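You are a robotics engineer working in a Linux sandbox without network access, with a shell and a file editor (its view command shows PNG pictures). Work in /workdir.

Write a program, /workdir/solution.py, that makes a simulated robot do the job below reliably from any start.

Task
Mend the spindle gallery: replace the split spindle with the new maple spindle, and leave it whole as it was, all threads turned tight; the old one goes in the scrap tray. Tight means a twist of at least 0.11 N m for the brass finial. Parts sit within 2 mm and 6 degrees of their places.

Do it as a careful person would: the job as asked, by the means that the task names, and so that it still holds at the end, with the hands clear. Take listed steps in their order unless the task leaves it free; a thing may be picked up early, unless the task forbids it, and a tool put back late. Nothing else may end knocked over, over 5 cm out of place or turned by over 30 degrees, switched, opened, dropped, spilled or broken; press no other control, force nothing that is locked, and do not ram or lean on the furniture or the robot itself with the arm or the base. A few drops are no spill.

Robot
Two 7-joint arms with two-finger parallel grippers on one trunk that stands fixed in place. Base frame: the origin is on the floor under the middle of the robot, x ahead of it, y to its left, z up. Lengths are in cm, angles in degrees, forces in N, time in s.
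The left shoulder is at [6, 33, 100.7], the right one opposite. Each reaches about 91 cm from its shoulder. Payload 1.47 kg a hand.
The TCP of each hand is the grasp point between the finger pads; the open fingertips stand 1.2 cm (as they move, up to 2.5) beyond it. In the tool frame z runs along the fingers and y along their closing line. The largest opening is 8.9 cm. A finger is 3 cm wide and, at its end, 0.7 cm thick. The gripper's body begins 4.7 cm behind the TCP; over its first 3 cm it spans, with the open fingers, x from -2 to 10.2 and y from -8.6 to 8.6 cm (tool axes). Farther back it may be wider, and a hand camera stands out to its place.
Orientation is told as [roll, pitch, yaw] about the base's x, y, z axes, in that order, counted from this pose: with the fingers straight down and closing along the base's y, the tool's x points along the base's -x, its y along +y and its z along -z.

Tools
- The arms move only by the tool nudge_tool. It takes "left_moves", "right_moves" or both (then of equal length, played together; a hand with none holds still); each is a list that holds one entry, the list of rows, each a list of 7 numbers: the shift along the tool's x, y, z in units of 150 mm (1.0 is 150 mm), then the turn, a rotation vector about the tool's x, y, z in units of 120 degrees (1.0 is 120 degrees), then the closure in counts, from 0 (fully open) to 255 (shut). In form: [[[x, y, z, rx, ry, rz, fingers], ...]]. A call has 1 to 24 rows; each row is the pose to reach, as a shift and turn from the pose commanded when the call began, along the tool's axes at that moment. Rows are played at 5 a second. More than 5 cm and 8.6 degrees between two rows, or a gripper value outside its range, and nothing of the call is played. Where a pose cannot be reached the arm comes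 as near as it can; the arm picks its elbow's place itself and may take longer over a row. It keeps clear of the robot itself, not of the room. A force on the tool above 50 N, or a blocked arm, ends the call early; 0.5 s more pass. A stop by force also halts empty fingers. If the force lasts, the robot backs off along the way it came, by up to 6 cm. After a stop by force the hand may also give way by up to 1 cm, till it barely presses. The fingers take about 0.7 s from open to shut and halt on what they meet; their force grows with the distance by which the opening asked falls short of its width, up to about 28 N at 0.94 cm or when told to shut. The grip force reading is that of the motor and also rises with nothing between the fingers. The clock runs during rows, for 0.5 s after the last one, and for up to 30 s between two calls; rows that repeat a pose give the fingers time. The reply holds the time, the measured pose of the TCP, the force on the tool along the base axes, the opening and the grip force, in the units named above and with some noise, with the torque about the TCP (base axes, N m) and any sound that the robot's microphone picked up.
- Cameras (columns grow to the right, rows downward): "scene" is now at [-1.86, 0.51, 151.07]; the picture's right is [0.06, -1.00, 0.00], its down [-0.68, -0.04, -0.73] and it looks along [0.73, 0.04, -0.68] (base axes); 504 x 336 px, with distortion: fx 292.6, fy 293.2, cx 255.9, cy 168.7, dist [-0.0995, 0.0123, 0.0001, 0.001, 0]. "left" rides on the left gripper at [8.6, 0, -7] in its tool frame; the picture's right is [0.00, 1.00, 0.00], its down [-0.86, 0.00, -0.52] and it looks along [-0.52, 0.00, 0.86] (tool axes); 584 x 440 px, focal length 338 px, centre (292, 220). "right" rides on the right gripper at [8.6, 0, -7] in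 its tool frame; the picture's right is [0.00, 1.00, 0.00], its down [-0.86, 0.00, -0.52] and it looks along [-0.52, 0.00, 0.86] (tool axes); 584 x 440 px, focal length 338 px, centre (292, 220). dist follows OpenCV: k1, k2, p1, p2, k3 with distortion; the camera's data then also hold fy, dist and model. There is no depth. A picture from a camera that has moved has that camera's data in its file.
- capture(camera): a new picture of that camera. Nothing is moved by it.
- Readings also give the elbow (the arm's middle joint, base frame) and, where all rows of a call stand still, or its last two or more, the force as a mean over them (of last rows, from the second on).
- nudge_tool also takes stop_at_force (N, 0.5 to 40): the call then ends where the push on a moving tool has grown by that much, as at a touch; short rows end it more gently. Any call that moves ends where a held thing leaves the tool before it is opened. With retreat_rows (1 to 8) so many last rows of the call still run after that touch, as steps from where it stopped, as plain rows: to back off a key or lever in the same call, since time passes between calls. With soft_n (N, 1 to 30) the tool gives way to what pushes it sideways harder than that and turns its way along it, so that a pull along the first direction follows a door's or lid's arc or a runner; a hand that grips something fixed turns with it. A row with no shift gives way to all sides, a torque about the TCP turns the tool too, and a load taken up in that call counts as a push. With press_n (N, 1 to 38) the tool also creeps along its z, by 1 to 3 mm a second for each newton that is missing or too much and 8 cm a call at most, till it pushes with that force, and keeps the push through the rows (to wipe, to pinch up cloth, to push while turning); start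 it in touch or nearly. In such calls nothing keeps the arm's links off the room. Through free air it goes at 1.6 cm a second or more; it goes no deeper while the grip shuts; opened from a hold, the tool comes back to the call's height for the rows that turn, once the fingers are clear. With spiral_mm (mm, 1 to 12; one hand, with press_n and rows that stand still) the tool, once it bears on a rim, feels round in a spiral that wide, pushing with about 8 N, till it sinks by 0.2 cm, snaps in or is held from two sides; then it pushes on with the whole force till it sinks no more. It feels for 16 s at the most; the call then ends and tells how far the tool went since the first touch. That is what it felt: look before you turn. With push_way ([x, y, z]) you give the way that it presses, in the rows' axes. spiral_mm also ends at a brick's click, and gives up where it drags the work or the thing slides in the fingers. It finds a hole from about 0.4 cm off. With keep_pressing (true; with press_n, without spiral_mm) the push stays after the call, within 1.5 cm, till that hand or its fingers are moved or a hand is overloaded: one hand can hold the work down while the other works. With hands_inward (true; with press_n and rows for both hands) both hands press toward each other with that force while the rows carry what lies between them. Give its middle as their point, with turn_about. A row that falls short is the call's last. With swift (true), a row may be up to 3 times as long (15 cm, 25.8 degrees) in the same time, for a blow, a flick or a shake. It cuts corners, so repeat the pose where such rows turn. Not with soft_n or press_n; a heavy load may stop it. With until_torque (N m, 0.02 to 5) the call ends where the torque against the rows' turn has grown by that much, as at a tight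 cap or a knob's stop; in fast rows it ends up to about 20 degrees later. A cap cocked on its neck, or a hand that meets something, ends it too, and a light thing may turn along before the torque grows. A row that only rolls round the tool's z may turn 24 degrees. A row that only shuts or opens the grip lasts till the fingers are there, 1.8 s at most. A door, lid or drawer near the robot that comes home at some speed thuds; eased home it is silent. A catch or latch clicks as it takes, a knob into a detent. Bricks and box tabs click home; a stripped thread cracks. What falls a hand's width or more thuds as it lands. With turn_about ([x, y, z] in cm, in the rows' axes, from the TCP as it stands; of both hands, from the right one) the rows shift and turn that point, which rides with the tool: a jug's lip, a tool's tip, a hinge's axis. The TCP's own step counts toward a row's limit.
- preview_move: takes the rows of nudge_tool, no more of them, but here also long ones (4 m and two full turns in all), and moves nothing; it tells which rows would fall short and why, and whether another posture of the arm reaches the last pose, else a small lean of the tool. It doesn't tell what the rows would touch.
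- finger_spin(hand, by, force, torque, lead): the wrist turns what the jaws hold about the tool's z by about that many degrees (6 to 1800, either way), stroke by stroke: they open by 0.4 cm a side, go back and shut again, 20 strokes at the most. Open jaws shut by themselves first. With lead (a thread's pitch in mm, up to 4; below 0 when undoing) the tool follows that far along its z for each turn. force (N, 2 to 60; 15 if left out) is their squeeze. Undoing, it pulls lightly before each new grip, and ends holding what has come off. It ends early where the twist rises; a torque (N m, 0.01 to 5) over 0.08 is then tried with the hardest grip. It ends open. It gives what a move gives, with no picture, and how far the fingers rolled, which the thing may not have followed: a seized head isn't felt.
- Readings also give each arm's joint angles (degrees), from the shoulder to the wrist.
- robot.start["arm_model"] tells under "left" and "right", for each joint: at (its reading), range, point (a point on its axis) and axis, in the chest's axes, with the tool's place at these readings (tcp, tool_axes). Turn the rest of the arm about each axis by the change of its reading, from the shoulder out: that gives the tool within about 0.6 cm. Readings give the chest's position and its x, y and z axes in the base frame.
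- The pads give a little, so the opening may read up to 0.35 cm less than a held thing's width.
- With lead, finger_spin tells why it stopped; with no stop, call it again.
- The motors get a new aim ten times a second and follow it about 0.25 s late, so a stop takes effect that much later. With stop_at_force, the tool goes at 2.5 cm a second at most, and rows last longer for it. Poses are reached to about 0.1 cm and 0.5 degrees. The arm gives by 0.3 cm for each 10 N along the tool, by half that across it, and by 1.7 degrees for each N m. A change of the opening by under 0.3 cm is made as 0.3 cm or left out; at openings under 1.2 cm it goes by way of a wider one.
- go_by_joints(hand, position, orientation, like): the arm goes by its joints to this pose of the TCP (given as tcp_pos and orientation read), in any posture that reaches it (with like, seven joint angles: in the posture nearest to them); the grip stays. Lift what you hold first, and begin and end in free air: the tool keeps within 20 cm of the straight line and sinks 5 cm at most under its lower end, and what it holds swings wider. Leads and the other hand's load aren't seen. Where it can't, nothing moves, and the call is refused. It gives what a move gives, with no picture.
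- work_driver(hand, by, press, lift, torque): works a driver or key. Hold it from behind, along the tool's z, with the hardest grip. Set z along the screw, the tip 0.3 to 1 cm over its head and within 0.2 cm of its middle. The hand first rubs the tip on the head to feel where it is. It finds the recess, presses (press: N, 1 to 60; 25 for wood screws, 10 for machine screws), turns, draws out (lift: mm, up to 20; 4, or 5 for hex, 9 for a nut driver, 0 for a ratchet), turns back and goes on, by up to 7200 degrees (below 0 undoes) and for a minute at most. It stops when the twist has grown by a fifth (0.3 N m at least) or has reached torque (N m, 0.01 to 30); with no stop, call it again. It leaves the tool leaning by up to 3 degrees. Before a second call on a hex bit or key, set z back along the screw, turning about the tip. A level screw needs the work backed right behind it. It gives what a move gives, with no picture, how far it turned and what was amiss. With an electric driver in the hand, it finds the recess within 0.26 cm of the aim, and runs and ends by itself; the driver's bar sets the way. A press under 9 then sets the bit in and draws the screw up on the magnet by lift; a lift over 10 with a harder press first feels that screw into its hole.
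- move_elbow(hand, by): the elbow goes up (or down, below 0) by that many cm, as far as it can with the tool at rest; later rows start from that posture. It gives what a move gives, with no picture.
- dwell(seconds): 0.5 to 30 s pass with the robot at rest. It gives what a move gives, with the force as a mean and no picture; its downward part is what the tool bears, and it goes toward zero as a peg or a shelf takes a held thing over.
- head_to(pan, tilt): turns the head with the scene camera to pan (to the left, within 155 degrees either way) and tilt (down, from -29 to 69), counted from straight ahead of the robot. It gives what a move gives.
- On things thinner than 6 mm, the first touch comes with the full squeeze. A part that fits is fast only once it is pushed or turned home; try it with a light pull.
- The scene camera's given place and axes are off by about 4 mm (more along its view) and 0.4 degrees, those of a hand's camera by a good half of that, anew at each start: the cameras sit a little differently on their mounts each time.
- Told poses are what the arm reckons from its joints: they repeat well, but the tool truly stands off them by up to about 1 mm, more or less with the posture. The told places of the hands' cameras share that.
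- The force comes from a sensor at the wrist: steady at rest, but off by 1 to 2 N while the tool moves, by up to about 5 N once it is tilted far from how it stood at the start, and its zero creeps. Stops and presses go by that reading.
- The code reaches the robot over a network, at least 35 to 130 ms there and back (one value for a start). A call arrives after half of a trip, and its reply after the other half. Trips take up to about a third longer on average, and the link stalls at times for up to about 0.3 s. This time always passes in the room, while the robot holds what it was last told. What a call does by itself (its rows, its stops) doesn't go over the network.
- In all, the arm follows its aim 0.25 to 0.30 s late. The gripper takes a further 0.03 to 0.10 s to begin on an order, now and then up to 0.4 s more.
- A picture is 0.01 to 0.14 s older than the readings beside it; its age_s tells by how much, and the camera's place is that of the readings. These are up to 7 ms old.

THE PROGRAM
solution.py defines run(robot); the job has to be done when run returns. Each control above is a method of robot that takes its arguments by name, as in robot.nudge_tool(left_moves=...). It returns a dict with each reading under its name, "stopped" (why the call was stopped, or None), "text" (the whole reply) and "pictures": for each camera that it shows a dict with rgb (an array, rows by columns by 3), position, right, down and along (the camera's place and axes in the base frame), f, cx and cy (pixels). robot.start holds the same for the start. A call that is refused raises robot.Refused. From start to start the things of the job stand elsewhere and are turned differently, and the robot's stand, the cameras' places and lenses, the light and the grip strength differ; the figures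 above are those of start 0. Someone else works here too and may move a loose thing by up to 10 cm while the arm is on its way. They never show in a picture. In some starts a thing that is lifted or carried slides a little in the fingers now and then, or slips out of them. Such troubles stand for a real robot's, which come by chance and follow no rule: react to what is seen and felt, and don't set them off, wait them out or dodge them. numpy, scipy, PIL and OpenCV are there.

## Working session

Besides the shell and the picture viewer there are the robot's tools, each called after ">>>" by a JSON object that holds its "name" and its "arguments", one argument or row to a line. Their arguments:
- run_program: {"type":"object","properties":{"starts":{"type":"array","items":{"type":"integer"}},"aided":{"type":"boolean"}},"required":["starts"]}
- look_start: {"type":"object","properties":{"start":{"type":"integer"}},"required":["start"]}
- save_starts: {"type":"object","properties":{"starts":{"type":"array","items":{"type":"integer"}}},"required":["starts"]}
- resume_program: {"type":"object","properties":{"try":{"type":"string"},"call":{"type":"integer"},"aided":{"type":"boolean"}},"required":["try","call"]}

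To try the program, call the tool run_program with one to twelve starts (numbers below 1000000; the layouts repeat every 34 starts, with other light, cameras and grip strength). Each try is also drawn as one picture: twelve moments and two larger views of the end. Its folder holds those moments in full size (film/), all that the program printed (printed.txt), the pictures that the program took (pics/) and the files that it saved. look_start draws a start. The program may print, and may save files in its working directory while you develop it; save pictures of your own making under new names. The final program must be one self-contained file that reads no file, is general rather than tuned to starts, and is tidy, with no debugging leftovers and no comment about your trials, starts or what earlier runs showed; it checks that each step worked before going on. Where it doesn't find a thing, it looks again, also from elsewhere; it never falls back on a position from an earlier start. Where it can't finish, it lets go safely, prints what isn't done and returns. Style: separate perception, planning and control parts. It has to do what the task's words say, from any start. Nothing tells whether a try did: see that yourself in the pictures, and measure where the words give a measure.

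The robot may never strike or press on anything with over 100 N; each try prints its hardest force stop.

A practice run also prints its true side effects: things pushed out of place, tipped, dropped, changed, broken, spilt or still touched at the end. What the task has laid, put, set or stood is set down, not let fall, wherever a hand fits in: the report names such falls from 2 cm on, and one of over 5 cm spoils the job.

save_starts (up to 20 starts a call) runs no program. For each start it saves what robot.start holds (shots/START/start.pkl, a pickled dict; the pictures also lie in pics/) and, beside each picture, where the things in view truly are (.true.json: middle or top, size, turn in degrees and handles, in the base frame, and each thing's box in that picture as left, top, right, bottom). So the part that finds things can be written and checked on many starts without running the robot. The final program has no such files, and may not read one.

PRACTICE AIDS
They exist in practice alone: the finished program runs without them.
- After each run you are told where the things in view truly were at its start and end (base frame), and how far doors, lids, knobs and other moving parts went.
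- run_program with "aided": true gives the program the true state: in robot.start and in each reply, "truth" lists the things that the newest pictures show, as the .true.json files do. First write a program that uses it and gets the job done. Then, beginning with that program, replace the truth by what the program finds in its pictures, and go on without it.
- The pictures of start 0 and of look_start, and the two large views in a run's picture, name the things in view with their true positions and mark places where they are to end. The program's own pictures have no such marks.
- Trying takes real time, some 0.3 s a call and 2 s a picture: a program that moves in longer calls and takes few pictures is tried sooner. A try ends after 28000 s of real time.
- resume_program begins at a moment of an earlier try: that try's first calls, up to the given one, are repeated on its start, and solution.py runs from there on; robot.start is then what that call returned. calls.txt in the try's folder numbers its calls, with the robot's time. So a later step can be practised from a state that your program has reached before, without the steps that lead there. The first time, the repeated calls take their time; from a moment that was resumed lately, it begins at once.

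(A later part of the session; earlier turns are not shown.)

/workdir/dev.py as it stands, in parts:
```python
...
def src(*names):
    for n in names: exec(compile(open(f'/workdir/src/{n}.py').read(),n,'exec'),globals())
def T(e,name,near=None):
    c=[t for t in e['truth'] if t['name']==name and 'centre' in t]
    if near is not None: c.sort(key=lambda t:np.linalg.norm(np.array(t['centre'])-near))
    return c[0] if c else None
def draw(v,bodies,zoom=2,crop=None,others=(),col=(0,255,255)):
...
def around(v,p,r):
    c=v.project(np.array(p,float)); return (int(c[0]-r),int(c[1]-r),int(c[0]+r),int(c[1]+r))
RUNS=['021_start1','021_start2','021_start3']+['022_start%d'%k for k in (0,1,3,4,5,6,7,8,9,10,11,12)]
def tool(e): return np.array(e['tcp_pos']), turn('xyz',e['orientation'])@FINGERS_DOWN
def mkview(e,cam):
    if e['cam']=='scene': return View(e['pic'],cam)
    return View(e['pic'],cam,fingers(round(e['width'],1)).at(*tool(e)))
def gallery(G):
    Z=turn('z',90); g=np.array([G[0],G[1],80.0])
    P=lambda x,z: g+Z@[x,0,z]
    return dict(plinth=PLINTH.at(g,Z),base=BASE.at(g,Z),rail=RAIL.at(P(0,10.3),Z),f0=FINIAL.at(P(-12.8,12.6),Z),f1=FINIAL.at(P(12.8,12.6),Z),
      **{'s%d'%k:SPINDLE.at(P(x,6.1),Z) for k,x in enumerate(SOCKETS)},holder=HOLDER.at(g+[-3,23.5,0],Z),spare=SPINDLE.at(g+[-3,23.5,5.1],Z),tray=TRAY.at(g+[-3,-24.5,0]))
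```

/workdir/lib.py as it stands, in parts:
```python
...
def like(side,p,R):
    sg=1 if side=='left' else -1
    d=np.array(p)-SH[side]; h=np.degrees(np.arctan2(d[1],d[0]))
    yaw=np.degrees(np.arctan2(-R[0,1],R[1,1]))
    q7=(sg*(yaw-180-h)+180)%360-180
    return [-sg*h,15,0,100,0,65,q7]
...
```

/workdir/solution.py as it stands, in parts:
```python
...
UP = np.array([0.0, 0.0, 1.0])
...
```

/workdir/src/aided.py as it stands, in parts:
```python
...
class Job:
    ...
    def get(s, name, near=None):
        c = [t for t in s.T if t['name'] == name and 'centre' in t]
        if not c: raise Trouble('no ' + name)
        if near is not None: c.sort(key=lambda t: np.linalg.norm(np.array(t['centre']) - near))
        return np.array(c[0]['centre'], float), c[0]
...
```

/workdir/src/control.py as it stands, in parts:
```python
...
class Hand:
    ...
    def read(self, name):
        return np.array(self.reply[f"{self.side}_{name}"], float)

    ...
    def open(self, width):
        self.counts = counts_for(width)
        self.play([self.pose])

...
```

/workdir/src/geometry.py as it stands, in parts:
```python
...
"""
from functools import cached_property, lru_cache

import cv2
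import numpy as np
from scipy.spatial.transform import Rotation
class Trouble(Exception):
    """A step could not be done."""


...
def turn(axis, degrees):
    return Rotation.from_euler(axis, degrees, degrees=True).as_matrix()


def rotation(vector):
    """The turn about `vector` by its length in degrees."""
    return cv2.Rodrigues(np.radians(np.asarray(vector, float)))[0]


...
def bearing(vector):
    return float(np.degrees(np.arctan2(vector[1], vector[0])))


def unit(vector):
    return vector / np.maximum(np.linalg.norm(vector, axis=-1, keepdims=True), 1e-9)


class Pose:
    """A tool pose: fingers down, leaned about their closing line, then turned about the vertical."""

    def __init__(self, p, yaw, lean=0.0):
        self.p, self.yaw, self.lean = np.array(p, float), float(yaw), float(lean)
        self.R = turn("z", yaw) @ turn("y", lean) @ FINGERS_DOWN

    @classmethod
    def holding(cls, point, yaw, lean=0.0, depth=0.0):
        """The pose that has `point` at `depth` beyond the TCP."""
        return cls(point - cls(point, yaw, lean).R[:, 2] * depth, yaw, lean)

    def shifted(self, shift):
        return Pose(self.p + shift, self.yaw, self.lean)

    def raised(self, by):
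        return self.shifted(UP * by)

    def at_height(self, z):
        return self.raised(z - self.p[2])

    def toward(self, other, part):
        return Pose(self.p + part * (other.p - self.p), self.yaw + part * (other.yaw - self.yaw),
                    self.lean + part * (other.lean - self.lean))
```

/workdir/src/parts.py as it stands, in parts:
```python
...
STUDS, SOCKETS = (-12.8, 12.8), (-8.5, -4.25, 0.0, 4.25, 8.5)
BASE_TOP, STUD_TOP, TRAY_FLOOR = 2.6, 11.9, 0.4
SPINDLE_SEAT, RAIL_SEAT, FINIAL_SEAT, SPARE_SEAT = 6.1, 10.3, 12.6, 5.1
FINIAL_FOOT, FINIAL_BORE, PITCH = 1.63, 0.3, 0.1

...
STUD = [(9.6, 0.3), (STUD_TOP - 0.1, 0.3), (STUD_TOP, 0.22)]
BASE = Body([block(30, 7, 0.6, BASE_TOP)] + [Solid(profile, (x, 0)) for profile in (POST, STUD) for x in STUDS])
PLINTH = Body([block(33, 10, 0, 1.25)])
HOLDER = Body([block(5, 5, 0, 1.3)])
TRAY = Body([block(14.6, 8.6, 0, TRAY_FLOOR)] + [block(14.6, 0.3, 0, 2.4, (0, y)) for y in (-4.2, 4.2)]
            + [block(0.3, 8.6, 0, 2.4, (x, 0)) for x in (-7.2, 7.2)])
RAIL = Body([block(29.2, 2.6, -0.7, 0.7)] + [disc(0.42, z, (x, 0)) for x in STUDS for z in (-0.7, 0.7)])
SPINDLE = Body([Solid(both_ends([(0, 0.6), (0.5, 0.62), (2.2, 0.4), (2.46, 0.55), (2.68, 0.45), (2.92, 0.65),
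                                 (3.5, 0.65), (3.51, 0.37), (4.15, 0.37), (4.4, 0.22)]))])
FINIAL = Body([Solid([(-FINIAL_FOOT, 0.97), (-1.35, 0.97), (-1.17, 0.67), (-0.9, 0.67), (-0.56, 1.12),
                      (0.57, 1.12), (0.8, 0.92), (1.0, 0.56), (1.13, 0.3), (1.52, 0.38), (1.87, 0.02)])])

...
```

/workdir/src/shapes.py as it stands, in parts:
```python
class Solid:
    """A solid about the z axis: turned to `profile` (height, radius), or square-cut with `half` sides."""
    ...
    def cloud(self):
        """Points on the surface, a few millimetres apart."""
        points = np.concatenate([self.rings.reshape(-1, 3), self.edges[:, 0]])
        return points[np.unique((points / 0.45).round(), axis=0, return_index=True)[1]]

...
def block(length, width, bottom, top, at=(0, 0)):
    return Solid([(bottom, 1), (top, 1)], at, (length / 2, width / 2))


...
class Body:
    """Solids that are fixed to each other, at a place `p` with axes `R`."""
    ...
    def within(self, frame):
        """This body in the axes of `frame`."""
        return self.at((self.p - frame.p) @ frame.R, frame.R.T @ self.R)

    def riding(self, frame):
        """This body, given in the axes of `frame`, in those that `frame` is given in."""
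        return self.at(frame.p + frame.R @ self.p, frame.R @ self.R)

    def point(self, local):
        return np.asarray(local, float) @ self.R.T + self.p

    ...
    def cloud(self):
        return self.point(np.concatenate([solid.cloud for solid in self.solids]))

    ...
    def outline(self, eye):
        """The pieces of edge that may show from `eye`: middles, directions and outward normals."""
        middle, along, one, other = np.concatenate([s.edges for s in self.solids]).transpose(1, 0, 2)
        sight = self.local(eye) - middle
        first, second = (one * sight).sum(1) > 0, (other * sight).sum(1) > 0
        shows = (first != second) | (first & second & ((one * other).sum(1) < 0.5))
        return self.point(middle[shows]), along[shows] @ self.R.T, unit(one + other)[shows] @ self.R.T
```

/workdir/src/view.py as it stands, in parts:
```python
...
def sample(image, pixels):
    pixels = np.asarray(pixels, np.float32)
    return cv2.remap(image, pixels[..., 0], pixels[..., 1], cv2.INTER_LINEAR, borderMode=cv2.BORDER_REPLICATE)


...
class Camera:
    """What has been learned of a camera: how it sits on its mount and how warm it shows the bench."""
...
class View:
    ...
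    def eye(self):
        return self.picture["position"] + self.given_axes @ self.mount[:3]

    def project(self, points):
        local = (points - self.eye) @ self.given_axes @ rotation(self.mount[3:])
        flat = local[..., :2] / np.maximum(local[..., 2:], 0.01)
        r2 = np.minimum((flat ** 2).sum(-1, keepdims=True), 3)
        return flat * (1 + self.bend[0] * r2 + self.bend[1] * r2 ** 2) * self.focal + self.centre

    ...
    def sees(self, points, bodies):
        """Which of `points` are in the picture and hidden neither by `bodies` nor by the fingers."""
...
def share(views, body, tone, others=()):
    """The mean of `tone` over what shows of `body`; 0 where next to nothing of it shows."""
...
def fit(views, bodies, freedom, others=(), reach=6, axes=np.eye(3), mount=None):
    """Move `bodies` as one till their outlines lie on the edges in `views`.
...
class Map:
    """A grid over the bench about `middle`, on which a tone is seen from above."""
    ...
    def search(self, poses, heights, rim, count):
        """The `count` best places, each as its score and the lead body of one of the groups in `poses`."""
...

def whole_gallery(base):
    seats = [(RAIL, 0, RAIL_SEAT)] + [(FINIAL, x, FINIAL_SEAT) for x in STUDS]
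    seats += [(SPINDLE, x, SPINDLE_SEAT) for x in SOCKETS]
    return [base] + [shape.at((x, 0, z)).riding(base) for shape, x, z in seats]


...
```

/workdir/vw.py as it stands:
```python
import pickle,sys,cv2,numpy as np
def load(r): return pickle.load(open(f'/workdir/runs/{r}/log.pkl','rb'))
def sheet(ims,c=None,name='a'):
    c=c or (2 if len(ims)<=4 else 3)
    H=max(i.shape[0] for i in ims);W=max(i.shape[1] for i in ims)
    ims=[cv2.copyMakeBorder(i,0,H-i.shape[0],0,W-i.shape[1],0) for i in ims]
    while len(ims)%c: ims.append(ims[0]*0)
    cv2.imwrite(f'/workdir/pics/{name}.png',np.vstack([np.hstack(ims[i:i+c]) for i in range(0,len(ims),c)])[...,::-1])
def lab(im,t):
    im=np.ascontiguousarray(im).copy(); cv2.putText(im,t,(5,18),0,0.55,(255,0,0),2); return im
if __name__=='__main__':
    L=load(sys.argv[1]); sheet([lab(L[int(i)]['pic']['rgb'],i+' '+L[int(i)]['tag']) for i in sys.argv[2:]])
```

```bash
cd /workdir; cat > z.py <<'E'
from dev import *
src('geometry','shapes','parts','view'); from dev import *
cal=pickle.load(open('cal.pkl','rb'))
class F: pass
import collections
st=collections.defaultdict(list); ims=[]
for r in RUNS:
    L=load(r); G=T(L[0],'gallery rail')['centre']; W=gallery(G)
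    cams={}
    for c in ('left','right'):
        cams[c]=Camera(); cams[c].mount=cal.get((r,c),np.zeros(6))
    for e in L[1:]:
        if e['cam']=='scene': continue
        tag=e['tag']; 
        if tag=='overview': mkview(e,cams[e['cam']])
        if tag in('finial over park','finial over stud','finial picked'): name,sh='brass finial',FINIAL
        elif tag in('spare lifted','spare carried','spare over socket'): name,sh='new maple spindle',SPINDLE
        elif tag in('split lifted','split out'): name,sh='split spindle',SPINDLE
        elif tag in('rail lifted','rail over park','rail picked','rail over studs'): name,sh='gallery rail',RAIL
        else: continue
        if e['width']<0.8: continue
        f=F(); f.p,f.R=tool(e); t=T(e,name,f.p)
        if t is None: continue
        v=mkview(e,cams[e['cam']])
        c=np.array(t['centre'])-([0,0,0.1] if sh is FINIAL else 0)
        true=sh.at(c,turn('z',90)).within(f)
        if sh is FINIAL: h=true.at([true.p[0]*(abs(e['orientation'][1])>5),0,1.35])
        elif sh is SPINDLE: h=true.at([0,0,2.6])
        else: h=sh.at(turn('y',25)@[-3.5,0,0.1]+[0,0,2.52]) ; h=true.at(np.array([-3.5*np.cos(np.radians(25))-0.04,0,2.52+3.5*np.sin(np.radians(25))+0.1]))
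        res=[]
        for dz in (0,0.5,1,1.5):
            b,s=fit([v],[h.riding(f).at(h.riding(f).p-UP*dz)],(0.3,0.15,0.5,0,3,0.5 if sh is RAIL else 0),reach=6,axes=f.R)
            res.append((s,dz,b))
        s,dz,b=max(res,key=lambda x:x[0]-0.01*x[1]); l=b.within(f)
        d=f.R.T@(b.p-c); pitch=np.degrees(np.arcsin(np.clip((f.R[:,0]*[1,1,0]/np.linalg.norm(f.R[:2,0]))@b.R[:,2],-1,1)))
        foot=f.R.T@(b.point([0,0,-1.6 if sh is FINIAL else -4.4])-c+UP*(1.6 if sh is FINIAL else 4.4)) if sh is not RAIL else d
        bad=t['tilt']>1 or np.abs(d).max()>0.25 or abs(pitch)>2.5 or s<0.45
        if bad: print(r[4:],tag,'s',np.array([x[0] for x in res]),'slid',true.p-h.p,'err',d,'pitch %.1f'%pitch,t['tilt'])
        if bad and np.abs(d).max()>0.25: ims.append(lab(draw(v,[b],1),r[4:]+tag))
        if t['tilt']<=1: st[tag].append(np.r_[foot,pitch,s])
for k,v in st.items(): print(k,len(v),np.mean(v,0),np.std(v,0),'min s %.2f'%np.min(v,0)[-1])
sheet(ims[:9])
E
time python3 z.py
```

```text
start1 rail lifted s [0.32 0.03 0.03 0.04] slid [ 3.19  0.05 -2.18] err [-3.18  0.18  1.81] pitch -0.0 0
start1 rail over park s [0.39 0.38 0.02 0.04] slid [ 3.2  -0.01 -2.11] err [-3.2   0.23  1.8 ] pitch -0.2 0
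start1 rail picked s [0.38 0.38 0.06 0.04] slid [ 3.23 -0.02 -2.22] err [-3.23  0.24  1.79] pitch 0.1 0
start1 rail over studs s [0.33 0.32 0.03 0.03] slid [ 3.25  0.   -2.08] err [-3.24  0.21  1.82] pitch -0.5 0
start2 rail lifted s [0.31 0.33 0.31 0.06] slid [ 3.17 -0.03 -2.17] err [-3.16 -0.24  2.33] pitch 0.1 0
start2 rail over park s [0.38 0.39 0.38 0.04] slid [ 3.19 -0.05 -2.1 ] err [-3.2  -0.23  2.3 ] pitch -0.2 0
start2 rail picked s [0.37 0.4  0.39 0.06] slid [ 3.15  0.02 -2.2 ] err [-3.18 -0.28  2.39] pitch 0.5 0
start2 rail over studs s [0.33 0.33 0.33 0.07] slid [ 3.2  -0.02 -1.97] err [-3.2  -0.18  1.64] pitch 0.6 0
start3 rail lifted s [0.41 0.36 0.37 0.35] slid [ 3.27  0.03 -2.09] err [-3.27 -0.15  1.9 ] pitch 0.2 0
start3 rail over park s [0.45 0.4  0.41 0.39] slid [ 3.17  0.01 -2.18] err [-3.17 -0.14  1.96] pitch -0.2 0
start0 finial over park s [0.24 0.68 0.56 0.38] slid [ 0.   -0.01  0.16] err [-0.04  0.01  0.28] pitch 0.2 0
start0 rail lifted s [0.22 0.34 0.09 0.09] slid [ 0.03  0.04 -3.03] err [0.02 0.22 2.92] pitch -1.3 0
start0 rail over park s [0.4  0.4  0.39 0.4 ] slid [-0.05  0.02 -2.77] err [0.14 0.18 2.47] pitch -1.1 2
start0 spare over socket s [0.34 0.38 0.38 0.34] slid [-0.04  0.05 -0.06] err [ 0.11 -0.06  0.52] pitch -0.8 0
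start0 rail picked s [0.41 0.42 0.38 0.4 ] slid [ 0.08  0.01 -2.93] err [-0.16  0.24  2.95] pitch -0.5 0
start0 rail over studs s [0.21 0.3  0.08 0.1 ] slid [ 0.07  0.02 -2.89] err [-0.2   0.28  3.12] pitch 0.5 0
start1 rail lifted s [0.33 0.31 0.33 0.32] slid [-0.05  0.09 -3.03] err [0.06 0.06 2.84] pitch 0.0 0
start1 rail over park s [0.41 0.4  0.4  0.39] slid [-0.14  0.07 -2.96] err [0.13 0.04 2.78] pitch -0.2 0
start3 rail lifted s [0.25 0.34 0.05 0.06] slid [ 0.03 -0.07 -2.99] err [-0.09  0.36  2.9 ] pitch -0.6 0
start3 rail over park s [0.23 0.42 0.05 0.07] slid [-0.03 -0.07 -3.03] err [-0.05  0.36  3.  ] pitch -0.5 0
start3 rail picked s [0.26 0.17 0.05 0.06] slid [-0.11 -0.05 -2.99] err [0.13 0.19 2.32] pitch -0.5 0
start3 rail over studs s [0.15 0.16 0.05 0.05] slid [-0.15 -0.08 -3.07] err [0.07 0.07 2.8 ] pitch -1.5 0
start4 rail lifted s [0.3  0.3  0.23 0.1 ] slid [-0.08 -0.05 -3.04] err [ 0.08 -0.1   2.82] pitch -0.2 0
start4 rail over park s [0.46 0.45 0.38 0.38] slid [-0.06  0.02 -2.98] err [ 0.06 -0.13  2.85] pitch -0.1 0
start4 rail picked s [0.47 0.44 0.38 0.38] slid [ 0.05  0.02 -2.97] err [-0.   -0.15  2.83] pitch -0.1 0
start4 rail over studs s [0.32 0.31 0.24 0.25] slid [-0.03 -0.05 -3.  ] err [ 0.08 -0.07  2.79] pitch 0.1 0
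start5 rail lifted s [0.23 0.23 0.14 0.13] slid [-0.06 -0.02 -2.95] err [-0.03  0.07  2.79] pitch -0.9 0
start5 rail over park s [0.47 0.48 0.41 0.42] slid [-0.06 -0.03 -2.96] err [ 0.03 -0.2   3.07] pitch 0.3 0
start5 rail picked s [0.23 0.49 0.41 0.16] slid [ 0.03 -0.07 -3.03] err [-0.07 -0.17  3.05] pitch -1.7 0
start5 rail over studs s [0.32 0.3  0.17 0.18] slid [-0.03 -0.04 -3.02] err [ 0.14 -0.15  2.75] pitch 0.5 0
start6 rail lifted s [0.14 0.07 0.07 0.07] slid [-0.03  0.   -2.88] err [0.12 0.01 2.81] pitch -1.1 0
start6 rail over park s [0.15 0.04 0.06 0.08] slid [ 0.03  0.01 -2.93] err [ 0.05 -0.03  2.89] pitch -1.1 0
start7 rail lifted s [0.19 0.28 0.28 0.29] slid [-0.06  0.06 -2.95] err [-0.51  0.26  4.  ] pitch 0.5 0
start7 rail over park s [0.42 0.38 0.39 0.38] slid [-0.03 -0.06 -3.  ] err [0.01 0.2  2.9 ] pitch -0.2 0
start7 rail picked s [0.84 0.84 0.84 0.41] slid [-0.74 -0.   -1.07] err [ 0.66 -0.03  0.35] pitch -0.4 0
start8 rail lifted s [0.28 0.26 0.21 0.21] slid [ 0.06  0.07 -2.95] err [ 0.03 -0.14  2.5 ] pitch 0.4 1
start9 finial over park s [0.68 0.7  0.58 0.4 ] slid [ 0.   -0.    0.19] err [-0.11 -0.    0.26] pitch 0.4 0
start9 rail lifted s [0.35 0.34 0.33 0.11] slid [ 0.07 -0.01 -2.92] err [0.06 0.19 2.62] pitch 0.7 0
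start9 rail over park s [0.31 0.44 0.42 0.12] slid [ 0.04 -0.   -2.92] err [-0.06  0.25  3.09] pitch -1.4 0
start9 rail picked s [0.32 0.33 0.42 0.12] slid [-0.01 -0.06 -2.89] err [-0.33  0.34  3.43] pitch -0.7 0
start9 rail over studs s [0.32 0.23 0.11 0.11] slid [ 0.04  0.05 -2.92] err [-0.04  0.08  2.47] pitch 0.0 0
start9 finial picked s [0.67 0.7  0.56 0.38] slid [ 0.   -0.01  0.2 ] err [-0.06  0.05  0.26] pitch 0.3 0
start9 finial over stud s [0.57 0.7  0.5  0.33] slid [0.   0.02 0.25] err [-0.09 -0.04  0.09] pitch 3.3 0
start10 rail lifted s [0.16 0.33 0.34 0.25] slid [-0.04  0.03 -2.97] err [-0.1   0.25  3.14] pitch 1.7 0
start10 rail over park s [0.4  0.38 0.39 0.07] slid [-0.24  0.04 -2.44] err [0.32 0.12 2.2 ] pitch -2.4 5
start11 rail lifted s [0.36 0.34 0.26 0.26] slid [-0.02 -0.01 -2.96] err [ 0.18 -0.12  2.89] pitch -0.5 0
start11 rail over park s [0.46 0.44 0.38 0.38] slid [-0.03  0.05 -3.01] err [ 0.17 -0.18  2.94] pitch -0.7 0
start11 rail picked s [0.45 0.43 0.38 0.38] slid [ 0.08 -0.   -2.95] err [ 0.05 -0.13  2.88] pitch -0.3 0
start11 rail over studs s [0.38 0.35 0.29 0.27] slid [ 0.03  0.02 -2.97] err [ 0.11 -0.12  2.95] pitch -0.1 0
start12 rail lifted s [0.2  0.2  0.19 0.08] slid [ 0.05 -0.01 -2.96] err [-0.27  0.01  2.63] pitch -1.2 0
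start12 rail over park s [0.19 0.2  0.2  0.09] slid [-0.   -0.07 -2.93] err [-0.38  0.1   3.  ] pitch -2.6 0
start12 rail picked s [0.3  0.19 0.2  0.1 ] slid [-0.07 -0.08 -2.99] err [-0.1  -0.07  2.33] pitch -0.1 0
start12 rail over studs s [0.21 0.2  0.21 0.09] slid [-0.04 -0.03 -3.06] err [-0.19 -0.01  2.71] pitch -1.3 0
finial over park 30 [-0.03  0.    0.13 -0.55  0.74] [0.08 0.07 0.07 0.71 0.02] min s 0.68
rail lifted 15 [-0.67  0.06  2.73 -0.15  0.3 ] [1.28 0.17 0.49 0.78 0.07] min s 0.14
rail over park 12 [-0.8   0.02  2.72 -0.59  0.39] [1.38 0.19 0.42 0.76 0.1 ] min s 0.15
split lifted 14 [-0.09  0.03  0.03  0.55  0.68] [0.09 0.09 0.05 0.4  0.07] min s 0.48
split out 14 [-0.07  0.03  0.04  0.15  0.72] [0.07 0.09 0.05 0.13 0.03] min s 0.65
spare lifted 14 [-0.05  0.03  0.03  0.4   0.68] [0.09 0.1  0.06 0.42 0.05] min s 0.54
spare carried 14 [-0.06  0.02  0.02  0.32  0.7 ] [0.07 0.09 0.05 0.22 0.02] min s 0.64
spare over socket 14 [-0.04  0.01  0.02  0.42  0.59] [0.11 0.09 0.15 0.59 0.07] min s 0.38
rail picked 10 [-0.62  0.02  2.43 -0.35  0.44] [1.31 0.2  0.82 0.56 0.15] min s 0.26
rail over studs 9 [-0.72  0.01  2.56 -0.2   0.3 ] [1.34 0.15 0.47 0.72 0.07] min s 0.15
finial picked 11 [-0.03 -0.    0.14 -0.63  0.73] [0.07 0.05 0.06 0.55 0.02] min s 0.70
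finial over stud 11 [-0.03 -0.02  0.11 -0.27  0.73] [0.1  0.06 0.08 1.34 0.03] min s 0.69
real	0m8.715s
user	0m8.705s
sys	0m0.274s
```

```bash
cd /workdir; cp z.py t_hold.py; sed -i 's/2.52+3.5\*np.sin/2.52-3.5*np.sin/; s/^for r in RUNS:/for r in RUNS[3:]:/' t_hold.py
cat > z.py <<'E'
from dev import *
src('geometry','shapes','parts','view'); from dev import *
cal=pickle.load(open('cal.pkl','rb'))
prof=np.array([(-1.63, 0.97), (-1.35, 0.97), (-1.17, 0.67), (-0.9, 0.67), (-0.56, 1.12),(0.57, 1.12), (0.8, 0.92), (1.0, 0.56), (1.13, 0.3), (1.52, 0.38), (1.87, 0.02)])
data=[]
for r in RUNS[2:]:
    L=load(r)
    for e in L[1:]:
        if e['tag'] in('finial parked','at finial','split lifted','spare lifted') and (r,e['cam']) in cal:
            cam=Camera(); cam.mount=cal[r,e['cam']]; v=mkview(e,cam)
            for t in e['truth']:
                if t['name']=='brass finial' and t['tilt']==0 and t['centre'][2]<82:
                    c=np.array([*t['centre'][:2],81.63])
                    if v.sees(c[None],[])[0]: data.append([v,c,e['tag']])
print(len(data))
def mk(p): return Body([Solid([tuple(x) for x in p])])
def refit(F):
    for d in data:
        b,s=fit([d[0]],[F.at(d[1])],(0.3,0.3,0,0,0,0),reach=4); d[1]=b.p
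def score(F):
    tot=n=0
    for v,c,_ in data:
        b=F.at(c); mid,al,_=b.outline(v.eye); ok=v.sees(mid+0.03*_,[b]); mid=mid[ok];al=al[ok]
        run=v.project(mid+al/2)-v.project(mid-al/2); nn=unit(run[:,::-1]*[1,-1])[:,None]; p=v.project(mid)[:,None]; w=np.linalg.norm(run,axis=1)
        g=np.linalg.norm((sample(v.rgb,p+0.7*nn)-sample(v.rgb,p-0.7*nn))[:,0]@COLOUR_AXES.T,axis=1)
        tot+=(np.sqrt(g)*w).sum(); n+=w.sum()
    return tot/n
for it in range(3):
    refit(mk(prof)); best=score(mk(prof)); print(best)
    for idx,k in [((0,1),1),((1,),0),((4,5),1),((4,),0),((5,),0),((8,),0),((8,),1),((9,),0),((9,),1),((10,),0),((8,9,10),0),((0,),0)]:
        for d in (0.03,-0.03):
            while True:
                q=prof.copy(); q[list(idx),k]+=d
                if np.any(np.diff(q[:,0])<=0.01): break
                s=score(mk(q))
                if s<=best+0.002: break
                best=s; prof=q
    print(prof.T)
F=mk(prof); refit(F)
ims=[draw(v,[F.at(c)],200/r,around(v,c,r)) for v,c,tag in data[3:40:5] for r in [int(338*2.6/np.linalg.norm(v.eye-c))]]
sheet(ims,4)
E
time python3 z.py
```

```text
52
5.10285039677851
[[-1.57 -1.32 -1.17 -0.9  -0.56  0.51  0.8   1.    1.04  1.55  1.87]
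 [ 1.    1.    0.67  0.67  1.12  1.12  0.92  0.56  0.3   0.38  0.02]]
5.376890407650038
[[-1.57 -1.32 -1.17 -0.9  -0.56  0.51  0.8   1.    1.04  1.55  1.87]
 [ 1.    1.    0.67  0.67  1.12  1.12  0.92  0.56  0.33  0.38  0.02]]
5.390790617631273
[[-1.57 -1.32 -1.17 -0.9  -0.56  0.51  0.8   1.    1.07  1.55  1.87]
 [ 1.    1.    0.67  0.67  1.12  1.12  0.92  0.56  0.33  0.38  0.02]]
real	0m9.750s
user	0m9.496s
sys	0m0.425s
```

View /workdir/pics/a.png

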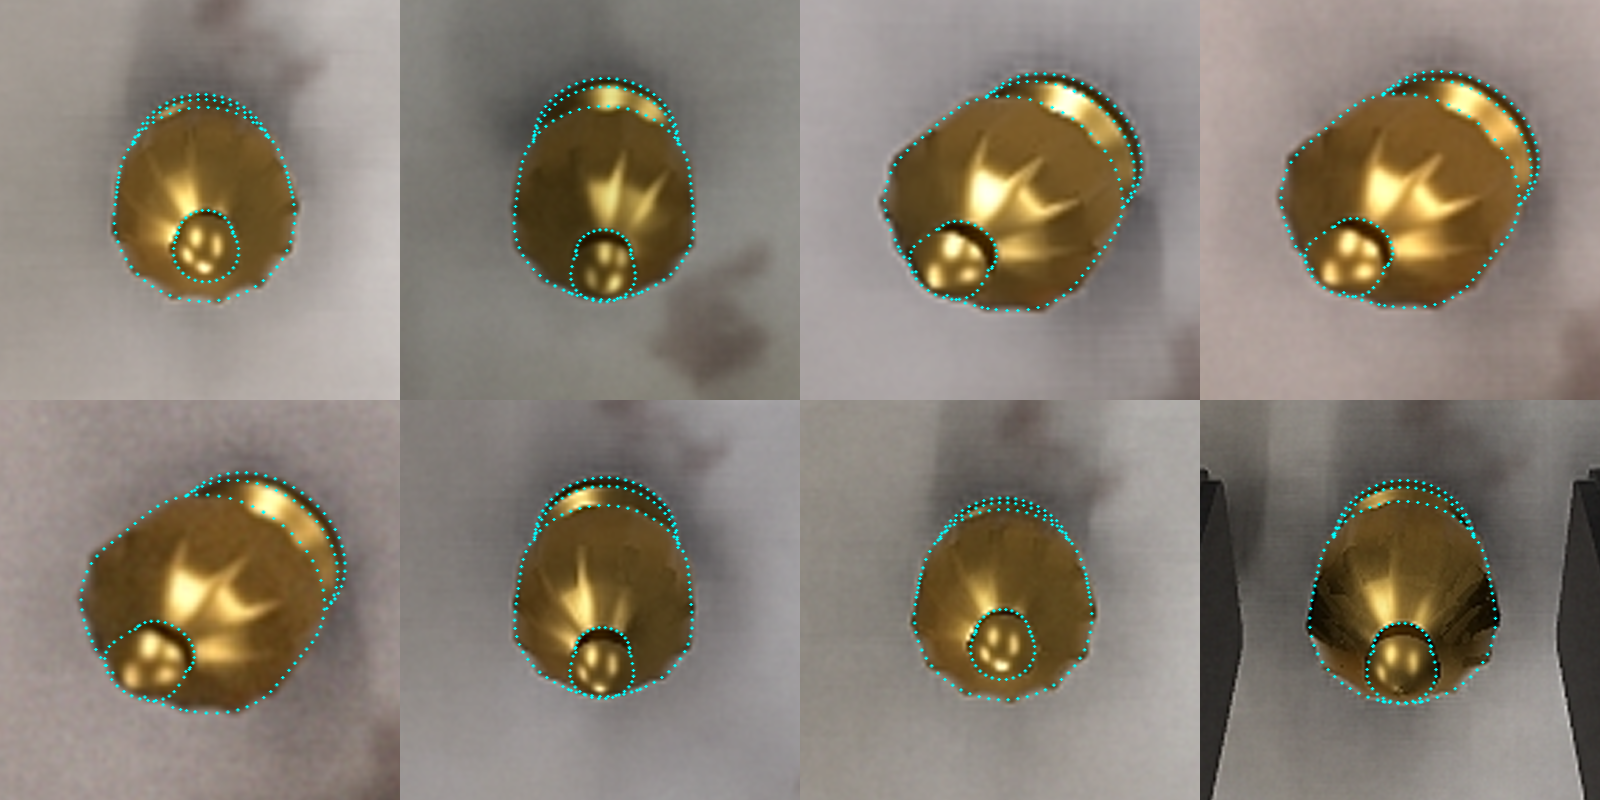

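```bash
cd /workdir; python3 - <<'E'
s=open('src/parts.py').read()
s=s.replace("= 1.63, 0.3, 0.1","= 1.6, 0.3, 0.1").replace('''[(-FINIAL_FOOT, 0.97), (-1.35, 0.97), (-1.17, 0.67), (-0.9, 0.67), (-0.56, 1.12),
                      (0.57, 1.12), (0.8, 0.92), (1.0, 0.56), (1.13, 0.3), (1.52, 0.38), (1.87, 0.02)]''','''[(-FINIAL_FOOT, 1.0), (-1.33, 1.0), (-1.17, 0.67), (-0.9, 0.67), (-0.56, 1.12),
                      (0.52, 1.12), (0.8, 0.92), (1.0, 0.56), (1.07, 0.33), (1.55, 0.38), (1.88, 0.02)]''')
open('src/parts.py','w').write(s)
E
sed -i 's/\[0,0,0.1\] if sh is FINIAL/[0,0,0.12] if sh is FINIAL/' t_hold.py; python3 t_hold.py
```

```text
start0 rail over park s [0.88 0.71 0.73 0.73] slid [-0.05  0.02  0.19] err [ 0.15 -0.06  0.12] pitch -1.9 2
start0 spare over socket s [0.34 0.38 0.38 0.34] slid [-0.04  0.05 -0.06] err [ 0.11 -0.06  0.52] pitch -0.8 0
start3 rail over studs s [0.75 0.76 0.48 0.34] slid [-0.15 -0.08 -0.12] err [ 0.27 -0.    0.06] pitch 0.3 0
start10 rail over park s [0.94 0.95 0.72 0.72] slid [-0.24  0.04  0.52] err [ 0.1  -0.11  0.11] pitch -5.2 5
finial over park 24 [-0.07  0.01  0.12 -0.17  0.83] [0.08 0.08 0.07 0.44 0.03] min s 0.76
rail lifted 12 [ 0.12 -0.    0.07  0.31  0.7 ] [0.08 0.09 0.03 0.18 0.07] min s 0.62
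split lifted 11 [-0.1   0.02  0.04  0.58  0.68] [0.09 0.09 0.05 0.44 0.08] min s 0.48
split out 11 [-0.07  0.01  0.04  0.15  0.72] [0.08 0.08 0.05 0.13 0.03] min s 0.65
spare lifted 11 [-0.05  0.01  0.03  0.42  0.68] [0.09 0.1  0.06 0.47 0.05] min s 0.54
spare carried 11 [-0.07  0.01  0.03  0.33  0.7 ] [0.07 0.1  0.06 0.23 0.02] min s 0.64
spare over socket 11 [-0.04 -0.01  0.03  0.38  0.58] [0.1  0.09 0.17 0.66 0.08] min s 0.38
rail picked 8 [ 0.05  0.04  0.08 -0.03  0.87] [0.07 0.07 0.04 0.2  0.05] min s 0.75
rail over studs 7 [0.11 0.04 0.06 0.36 0.67] [0.08 0.1  0.07 0.17 0.07] min s 0.57
finial picked 10 [-0.07  0.01  0.13 -0.35  0.82] [0.09 0.06 0.07 0.32 0.02] min s 0.76
finial over stud 10 [-0.07 -0.02  0.11 -0.29  0.82] [0.09 0.06 0.11 0.45 0.03] min s 0.74
rail over park 9 [0.06 0.01 0.09 0.01 0.89] [0.07 0.09 0.05 0.24 0.05] min s 0.76
```

```bash
cd /workdir; python3 - <<'E'
s=open('src/view.py').read()
s=s[:s.index('def whole_gallery')].rstrip()+'\n'
open('src/view.py','w').write(s)
g=open('src/geometry.py').read()
c=open('src/control.py').read()
g=g.replace('from functools import cached_property, lru_cache\n','from functools import cached_property, lru_cache\nfrom itertools import product\nfrom typing import Callable, NamedTuple\n')
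g=g.replace('''    """A step could not be done."""
''','''    """The job cannot go on."""


class Mishap(Exception):
    """A step went wrong in a way that a new look and a new try may mend."""
''')
a=g.index('    @classmethod\n    def holding'); b=g.index('    def shifted')
g=g[:a]+'''    @classmethod
    def placing(cls, local, point, yaw, lean):
        """The pose that brings `local`, a point in the tool's axes, to `point`."""
        return cls(point - cls(point, yaw, lean).R @ local, yaw, lean)

'''+g[b:]
open('src/geometry.py','w').write(g)
E
cat > src/world.py <<'E'


class Kind(NamedTuple):
    """What a sort of part is like."""
    shape: Body
    tone: Callable
    axis: int       # the index of its long axis
    sink: float     # how deep it goes into or over its seat
    rests: tuple    # the axes with which it can lie or stand on the bench


LYING = turn("y", 90)
RAILS = Kind(RAIL, golden, 0, 2.3, (np.eye(3), turn("x", 90), LYING))
FINIALS = Kind(FINIAL, golden, 2, FINIAL_BORE, (np.eye(3), LYING))
SPINDLES = Kind(SPINDLE, golden, 2, 0.9, (LYING,))


class Part:
    """A part of the job. `seat` is its place in the gallery, `body` is where it was last seen."""

    def __init__(self, name, kind, seat, body=None):
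        self.name, self.kind, self.tone = name, kind, kind.tone
        self.seat, self.body = kind.shape.at(seat), body
        self.state = "loose" if body else "seated"


class World:
    """Where the things of the job are."""

    def __init__(self, base):
        self.rail = Part("rail", RAILS, (0, 0, RAIL_SEAT))
        self.finials = [Part(f"{end} finial", FINIALS, (x, 0, FINIAL_SEAT)) for end, x in zip(("right", "left"), STUDS)]
        self.spindles = [Part("maple spindle", SPINDLES, (x, 0, SPINDLE_SEAT)) for x in SOCKETS]
        self.parts = [self.rail, *self.finials, *self.spindles]
        self.base = self.plinth = self.holder = self.tray = self.split = None
        self.move_base(base)

    @property
    def bench(self):
        return self.base.p[2]

    def move_base(self, base):
        self.base, self.plinth = base, PLINTH.riding(base)
        for part in self.seated():
            part.body = part.seat.riding(base)

    def seated(self):
        return [part for part in self.parts if part.state == "seated"]

    def bodies(self, *without):
        """Everything that is known to stand somewhere."""
        parts = [part.body for part in self.parts if part.state in ("seated", "loose")]
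        return [body for body in (self.base, self.plinth, self.holder, self.tray, *parts)
                if body and all(body is not other for other in without)]


def standing(body, kind):
    return abs(body.R[2, kind.axis]) > 0.75


def resting(shape, R, floor):
    """`shape` with the axes `R`, standing on `floor` over the origin."""
    body = shape.at(np.zeros(3), R)
    return body.at(UP * (floor - body.cloud()[:, 2].min()))


def pixels_for(views, body, length):
    return length * views[0].focal[0] / min(np.linalg.norm(view.eye - body.p) for view in views)


def find_gallery(views, middle, half, yaws, bench):
    """The base of the assembled gallery within `half` of `middle`, or None."""
    def whole(base):
        return [base, *(part.body for part in World(base).parts)]

    poses = [whole(BASE.at(UP * bench, turn("z", yaw))) for yaw in yaws]
    heights = bench + np.array([BASE_TOP - 0.1, SPINDLE_SEAT, RAIL_SEAT, FINIAL_SEAT])
    score, base = Map(views, golden, middle, half, 0.5).search(poses, heights, 1.5, 1)[0]
    base, found = fit(views, whole(base), (1, 1, 0.3, 0, 0, 3), [PLINTH.riding(base)], pixels_for(views, base, 0.7))
    return base if score > 0.3 and found > 0.7 else None


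def calibrate(views, world, camera):
    """Correct the camera's mount and the gallery's place by views of it from several sides."""
    gallery = [world.base, *(part.body for part in world.seated())]
    base, found = fit(views, gallery, (0.5, 0.5, 0.5, 0, 0, 1), [world.plinth], 12, mount=camera.mount)
    if found > 0.55:
        world.move_base(base)
    return found > 0.55


def find_tray(views, world):
    known, slab = world.bodies(world.tray), Body([block(14, 8, 0, 2)])
    poses = [[slab.at(UP * world.bench, turn("z", yaw))] for yaw in range(0, 180, 6)]
    chart = Map(views, steel_blue, world.base.p, (36, 52), 0.5, known)
    score, place = chart.search(poses, [world.bench + 1.2], 1.5, 1)[0]
    tray, found = fit(views, [TRAY.riding(place)], (1, 1, 0, 0, 0, 4), known, pixels_for(views, place, 0.6))
    return tray if score > 0.35 and found > 0.3 else None


def find_spare(views, world):
    """The maple spindle that stands upright beside the gallery, or None."""
    known, upright = world.bodies(), SPINDLE.at(UP * (world.bench + SPARE_SEAT))
    chart = Map(views, golden, world.base.p, (30, 45), 0.25, known)
    for _, body in chart.search([[upright]], world.bench + np.array([2.0, 3.5, 5, 6.5, 8.2]), 0.8, 3):
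        body, found = fit(views, [body], (0.5, 0.5, 0, 0, 0, 0), known)
        if found > 0.45 and share(views, body, golden, known) > 0.6:
            return body
    return None


def find_split(views, world):
    """The one dark spindle in the row, or None."""
    shares = [share(views, part.body, dark_brown, world.bodies(part.body)) for part in world.spindles]
    *_, second, first = np.argsort(shares)
    return world.spindles[first] if shares[first] > max(0.3, 2 * shares[second]) else None


def see_base(views, world, load=()):
    """Follow the gallery's base, which has some play in its plinth."""
    group = [world.base, *(part.body for part in world.seated() if part.kind is SPINDLES)]
    base, found = fit(views, group, (0.2, 0.2, 0, 0, 0, 0.5), [*world.bodies(*group), *load], 4)
    if found > 0.4 and np.linalg.norm(base.p - world.base.p) < 0.5:
        world.move_base(base)


def see_seat(view, world, part, load):
    """Where the held `part` is to sit, as this view shows it."""
    see_base([view], world, [load])
    seat = part.seat.riding(world.base)
    if part.kind is FINIALS:
        tip = STUD_TIP.at(seat.p - UP * FINIAL_SEAT)
        seen, found = fit([view], [tip], (0.15, 0.15, 0, 0, 0, 0), [load], 4)
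        if found > 0.4 and np.linalg.norm(seen.p - tip.p) < 0.3:
            return seat.at(seat.p + seen.p - tip.p)
    return seat


def match_part(views, world, part, body, slack):
    """Fit `part` where `body` stands, within about `slack`. Gives the body and a mark from 0 to 1."""
    known = world.bodies(part.body)
    reach = np.clip(pixels_for(views, body, slack), 3, 14)
    body, found = fit(views, [body], (slack, slack, 0.03, 0, 0, 3), known, reach)
    free, better = fit(views, [body], (slack, slack, 0.5, 5, 5, 3), known, reach)
    if better > found + 0.1:
        body, found = free, better
    return body, found * min(1.0, share(views, body, part.tone, known) / 0.6)


def sockets_up(views, rail):
    """Whether the rail's face that is taken for its top shows the dark sockets."""
    spots = rail.point([(x + aside, 0, 0.7) for aside in (0, 1.5) for x in SOCKETS])
    ratios = []
    for view in views:
        shown = view.sees(spots + 0.05 * rail.R[:, 2], [rail]).reshape(2, -1).all(axis=0)
        if unit(view.eye - rail.p) @ rail.R[:, 2] > 0.25:
            light = sample(view.light, view.project(spots).reshape(2, -1, 2))
            ratios += list((light[0] / light[1])[shown])
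    return np.median(ratios) < 0.7 if ratios else None


def right_way_up(views, rail):
    """`rail`, turned over if the sockets show that to be how it lies."""
    over = rail.at(rail.p, rail.R @ turn("x", 180))
    return over if sockets_up(views, rail) or sockets_up(views, over) is np.False_ else rail


def seek_part(views, world, part):
    """Search the bench, and then the places where it may have fallen back, for a lost part."""
    chart = Map(views, part.tone, world.base.p, (40, 55), 0.25, world.bodies(world.tray))
    guesses = []
    for R in part.kind.rests:
        lowest = resting(part.kind.shape, R, world.bench)
        height = lowest.p[2] - world.bench
        yaws = range(0, 180, 3 if part.kind is RAILS else 12)
        poses = [[lowest.at(lowest.p, turn("z", yaw) @ R)] for yaw in yaws]
        for score, body in chart.search(poses, world.bench + height * np.array([0.5, 1, 1.4]), 0.9, 2):
            if score > 0.2:
                guesses += [body.at(body.p, turn("z", yaw) @ body.R) for yaw in (0, 180)]
    seat = part.seat.riding(world.base)
    backs = [seat.at(seat.p + UP * part.kind.sink * k) for k in (0, 0.5, 1, 2)]
    if part.kind is SPINDLES:
        backs.append(SPINDLE.at(world.holder.p + UP * SPARE_SEAT))
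    for group, least in ((guesses, 0.45), (backs, 0.5), (guesses, 0.3)):
        body, mark = max((match_part(views, world, part, guess, 0.5) for guess in group),
                         key=lambda result: result[1], default=(None, 0))
        if mark > least:
            return right_way_up(views, body) if part.kind is RAILS else body
    return None


def see_hold(view, world, part, tool, hold):
    """How `part` lies in the fingers, in the tool's axes, or None. `hold` is how it lay before."""
    known, body = world.bodies(), hold.riding(tool)
    freedom = (0.3, 0.15, 0.5, 0, 3, 0.5 if part.kind is RAILS else 0)
    best, most = fit([view], [body], freedom, known, 6, tool.R)
    if most < 0.7:
        for drop, tilt in product((0.4, 0.8, 1.2, 1.7, 2.3), (0, -8, 8, -18, 18)):
            slid = body.at(body.p - UP * drop, rotation(tool.R[:, 1] * tilt) @ body.R)
            slid, found = fit([view], [slid], freedom, known, 7, tool.R)
            if found > most + 0.08:
                best, most = slid, found
    return best.within(tool) if most > 0.45 else None
E
python3 - <<'E'
s=open('/workdir/src/parts.py').read()
s=s.replace('PLINTH = Body','STUD_TIP = Body([Solid([(STUD_TOP - 0.7, 0.3), *STUD[1:]])])\nPLINTH = Body')
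open('/workdir/src/parts.py','w').write(s)
E
cat > z.py <<'E'
from dev import *
src('geometry','shapes','parts','view','world'); from dev import *
import dev
cal=pickle.load(open('cal.pkl','rb'))
for r in RUNS[3:]:
    L=load(r); G=np.array(T(L[0],'gallery rail')['centre'])*[1,1,0]+[0,0,80]; t=time.time()
    cams={c:Camera() for c in('left','right','scene')}
    for c in('left','right'): cams[c].mount=cal.get((r,c),np.zeros(6))
    sc=mkview(L[0],cams['scene']); b=find_gallery([sc],(62,0),(32,55),range(0,180,6),80.0)
    b=find_gallery([mkview(L[1],cams[L[1]['cam']])],b.p,(20,25),bearing(b.R[:,0])+np.arange(-4,5,2),b.p[2])
    W=World(BASE.at(G,turn('z',90)))
    V=[mkview(e,cams[e['cam']]) for e in L if e['tag'] in('overview','survey')]
    tr=find_tray(V,W); sp=find_spare(V,W); sl=find_split(V,W)
    print(r[4:],b and b.p-G,'tray',tr and (tr.p-G,round(bearing(tr.R[:,0]))),'spare',sp and sp.p-G,'split',sl and sl.seat.p[0],np.array([share(V,p.body,dark_brown,W.bodies(p.body)) for p in W.spindles]),'%.1f'%(time.time()-t))
E
time python3 z.py
```

```text
start0 [-0.04 -0.08 -0.13] tray (array([ -2.88, -24.66,   0.  ]), 0) spare [-2.92 23.37  5.1 ] split None [0.45 0.28 0.54 0.73 0.26] 1.8
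start1 [-0.01 -0.6  -0.04] tray (array([ -3.06, -24.68,   0.  ]), 0) spare [-2.78 23.47  5.1 ] split 4.25 [0.07 0.25 0.24 0.86 0.12] 1.7
start3 [-0.05 -0.05 -0.08] tray (array([ -3.13, -24.62,   0.  ]), 0) spare [-2.96 23.32  5.1 ] split 4.25 [0.13 0.39 0.43 0.87 0.24] 1.7
start4 [ 0.08 -0.1  -0.07] tray (array([ -3.18, -24.6 ,   0.  ]), 0) spare [-3.11 23.4   5.1 ] split 4.25 [0.1  0.23 0.19 0.68 0.08] 1.7
start5 [-0.08  0.05 -0.05] tray (array([ -3.24, -24.52,   0.  ]), 0) spare [-3.08 23.48  5.1 ] split None [0.59 0.57 0.54 0.8  0.4 ] 1.7
start6 [-0.03  0.04 -0.03] tray (array([ -3.18, -24.57,   0.  ]), 0) spare [-3.01 23.39  5.1 ] split 4.25 [0.17 0.28 0.19 0.82 0.07] 1.9
start7 [-0.   -0.08 -0.11] tray (array([ -3.16, -24.63,   0.  ]), 0) spare [-2.9  23.48  5.1 ] split 4.25 [0.06 0.31 0.26 0.84 0.16] 1.9
start8 [-0.08  0.13 -0.02] tray (array([ -3.07, -24.55,   0.  ]), 0) spare [-2.92 23.36  5.1 ] split None [0.15 0.35 0.4  0.74 0.27] 2.1
start9 [-0.06 -0.04 -0.03] tray (array([ -2.9 , -24.65,   0.  ]), 0) spare [-2.92 23.43  5.1 ] split None [0.44 0.28 0.45 0.71 0.25] 2.1
start10 [-0.03 -0.08 -0.12] tray (array([ -3.18, -24.63,   0.  ]), 0) spare [-2.98 23.35  5.1 ] split 4.25 [0.06 0.16 0.15 0.74 0.07] 2.0
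start11 [-0.   -0.01 -0.09] tray (array([ -3.24, -24.57,   0.  ]), 0) spare [-3.04 23.39  5.1 ] split 4.25 [0.17 0.27 0.17 0.82 0.12] 1.8
start12 [ 0.01  0.09 -0.14] tray (array([ -3.08, -24.46,   0.  ]), 0) spare [-3.03 23.58  5.1 ] split 4.25 [0.06 0.3  0.33 0.83 0.23] 1.7
real	0m22.313s
user	0m22.219s
sys	0m0.264s
```

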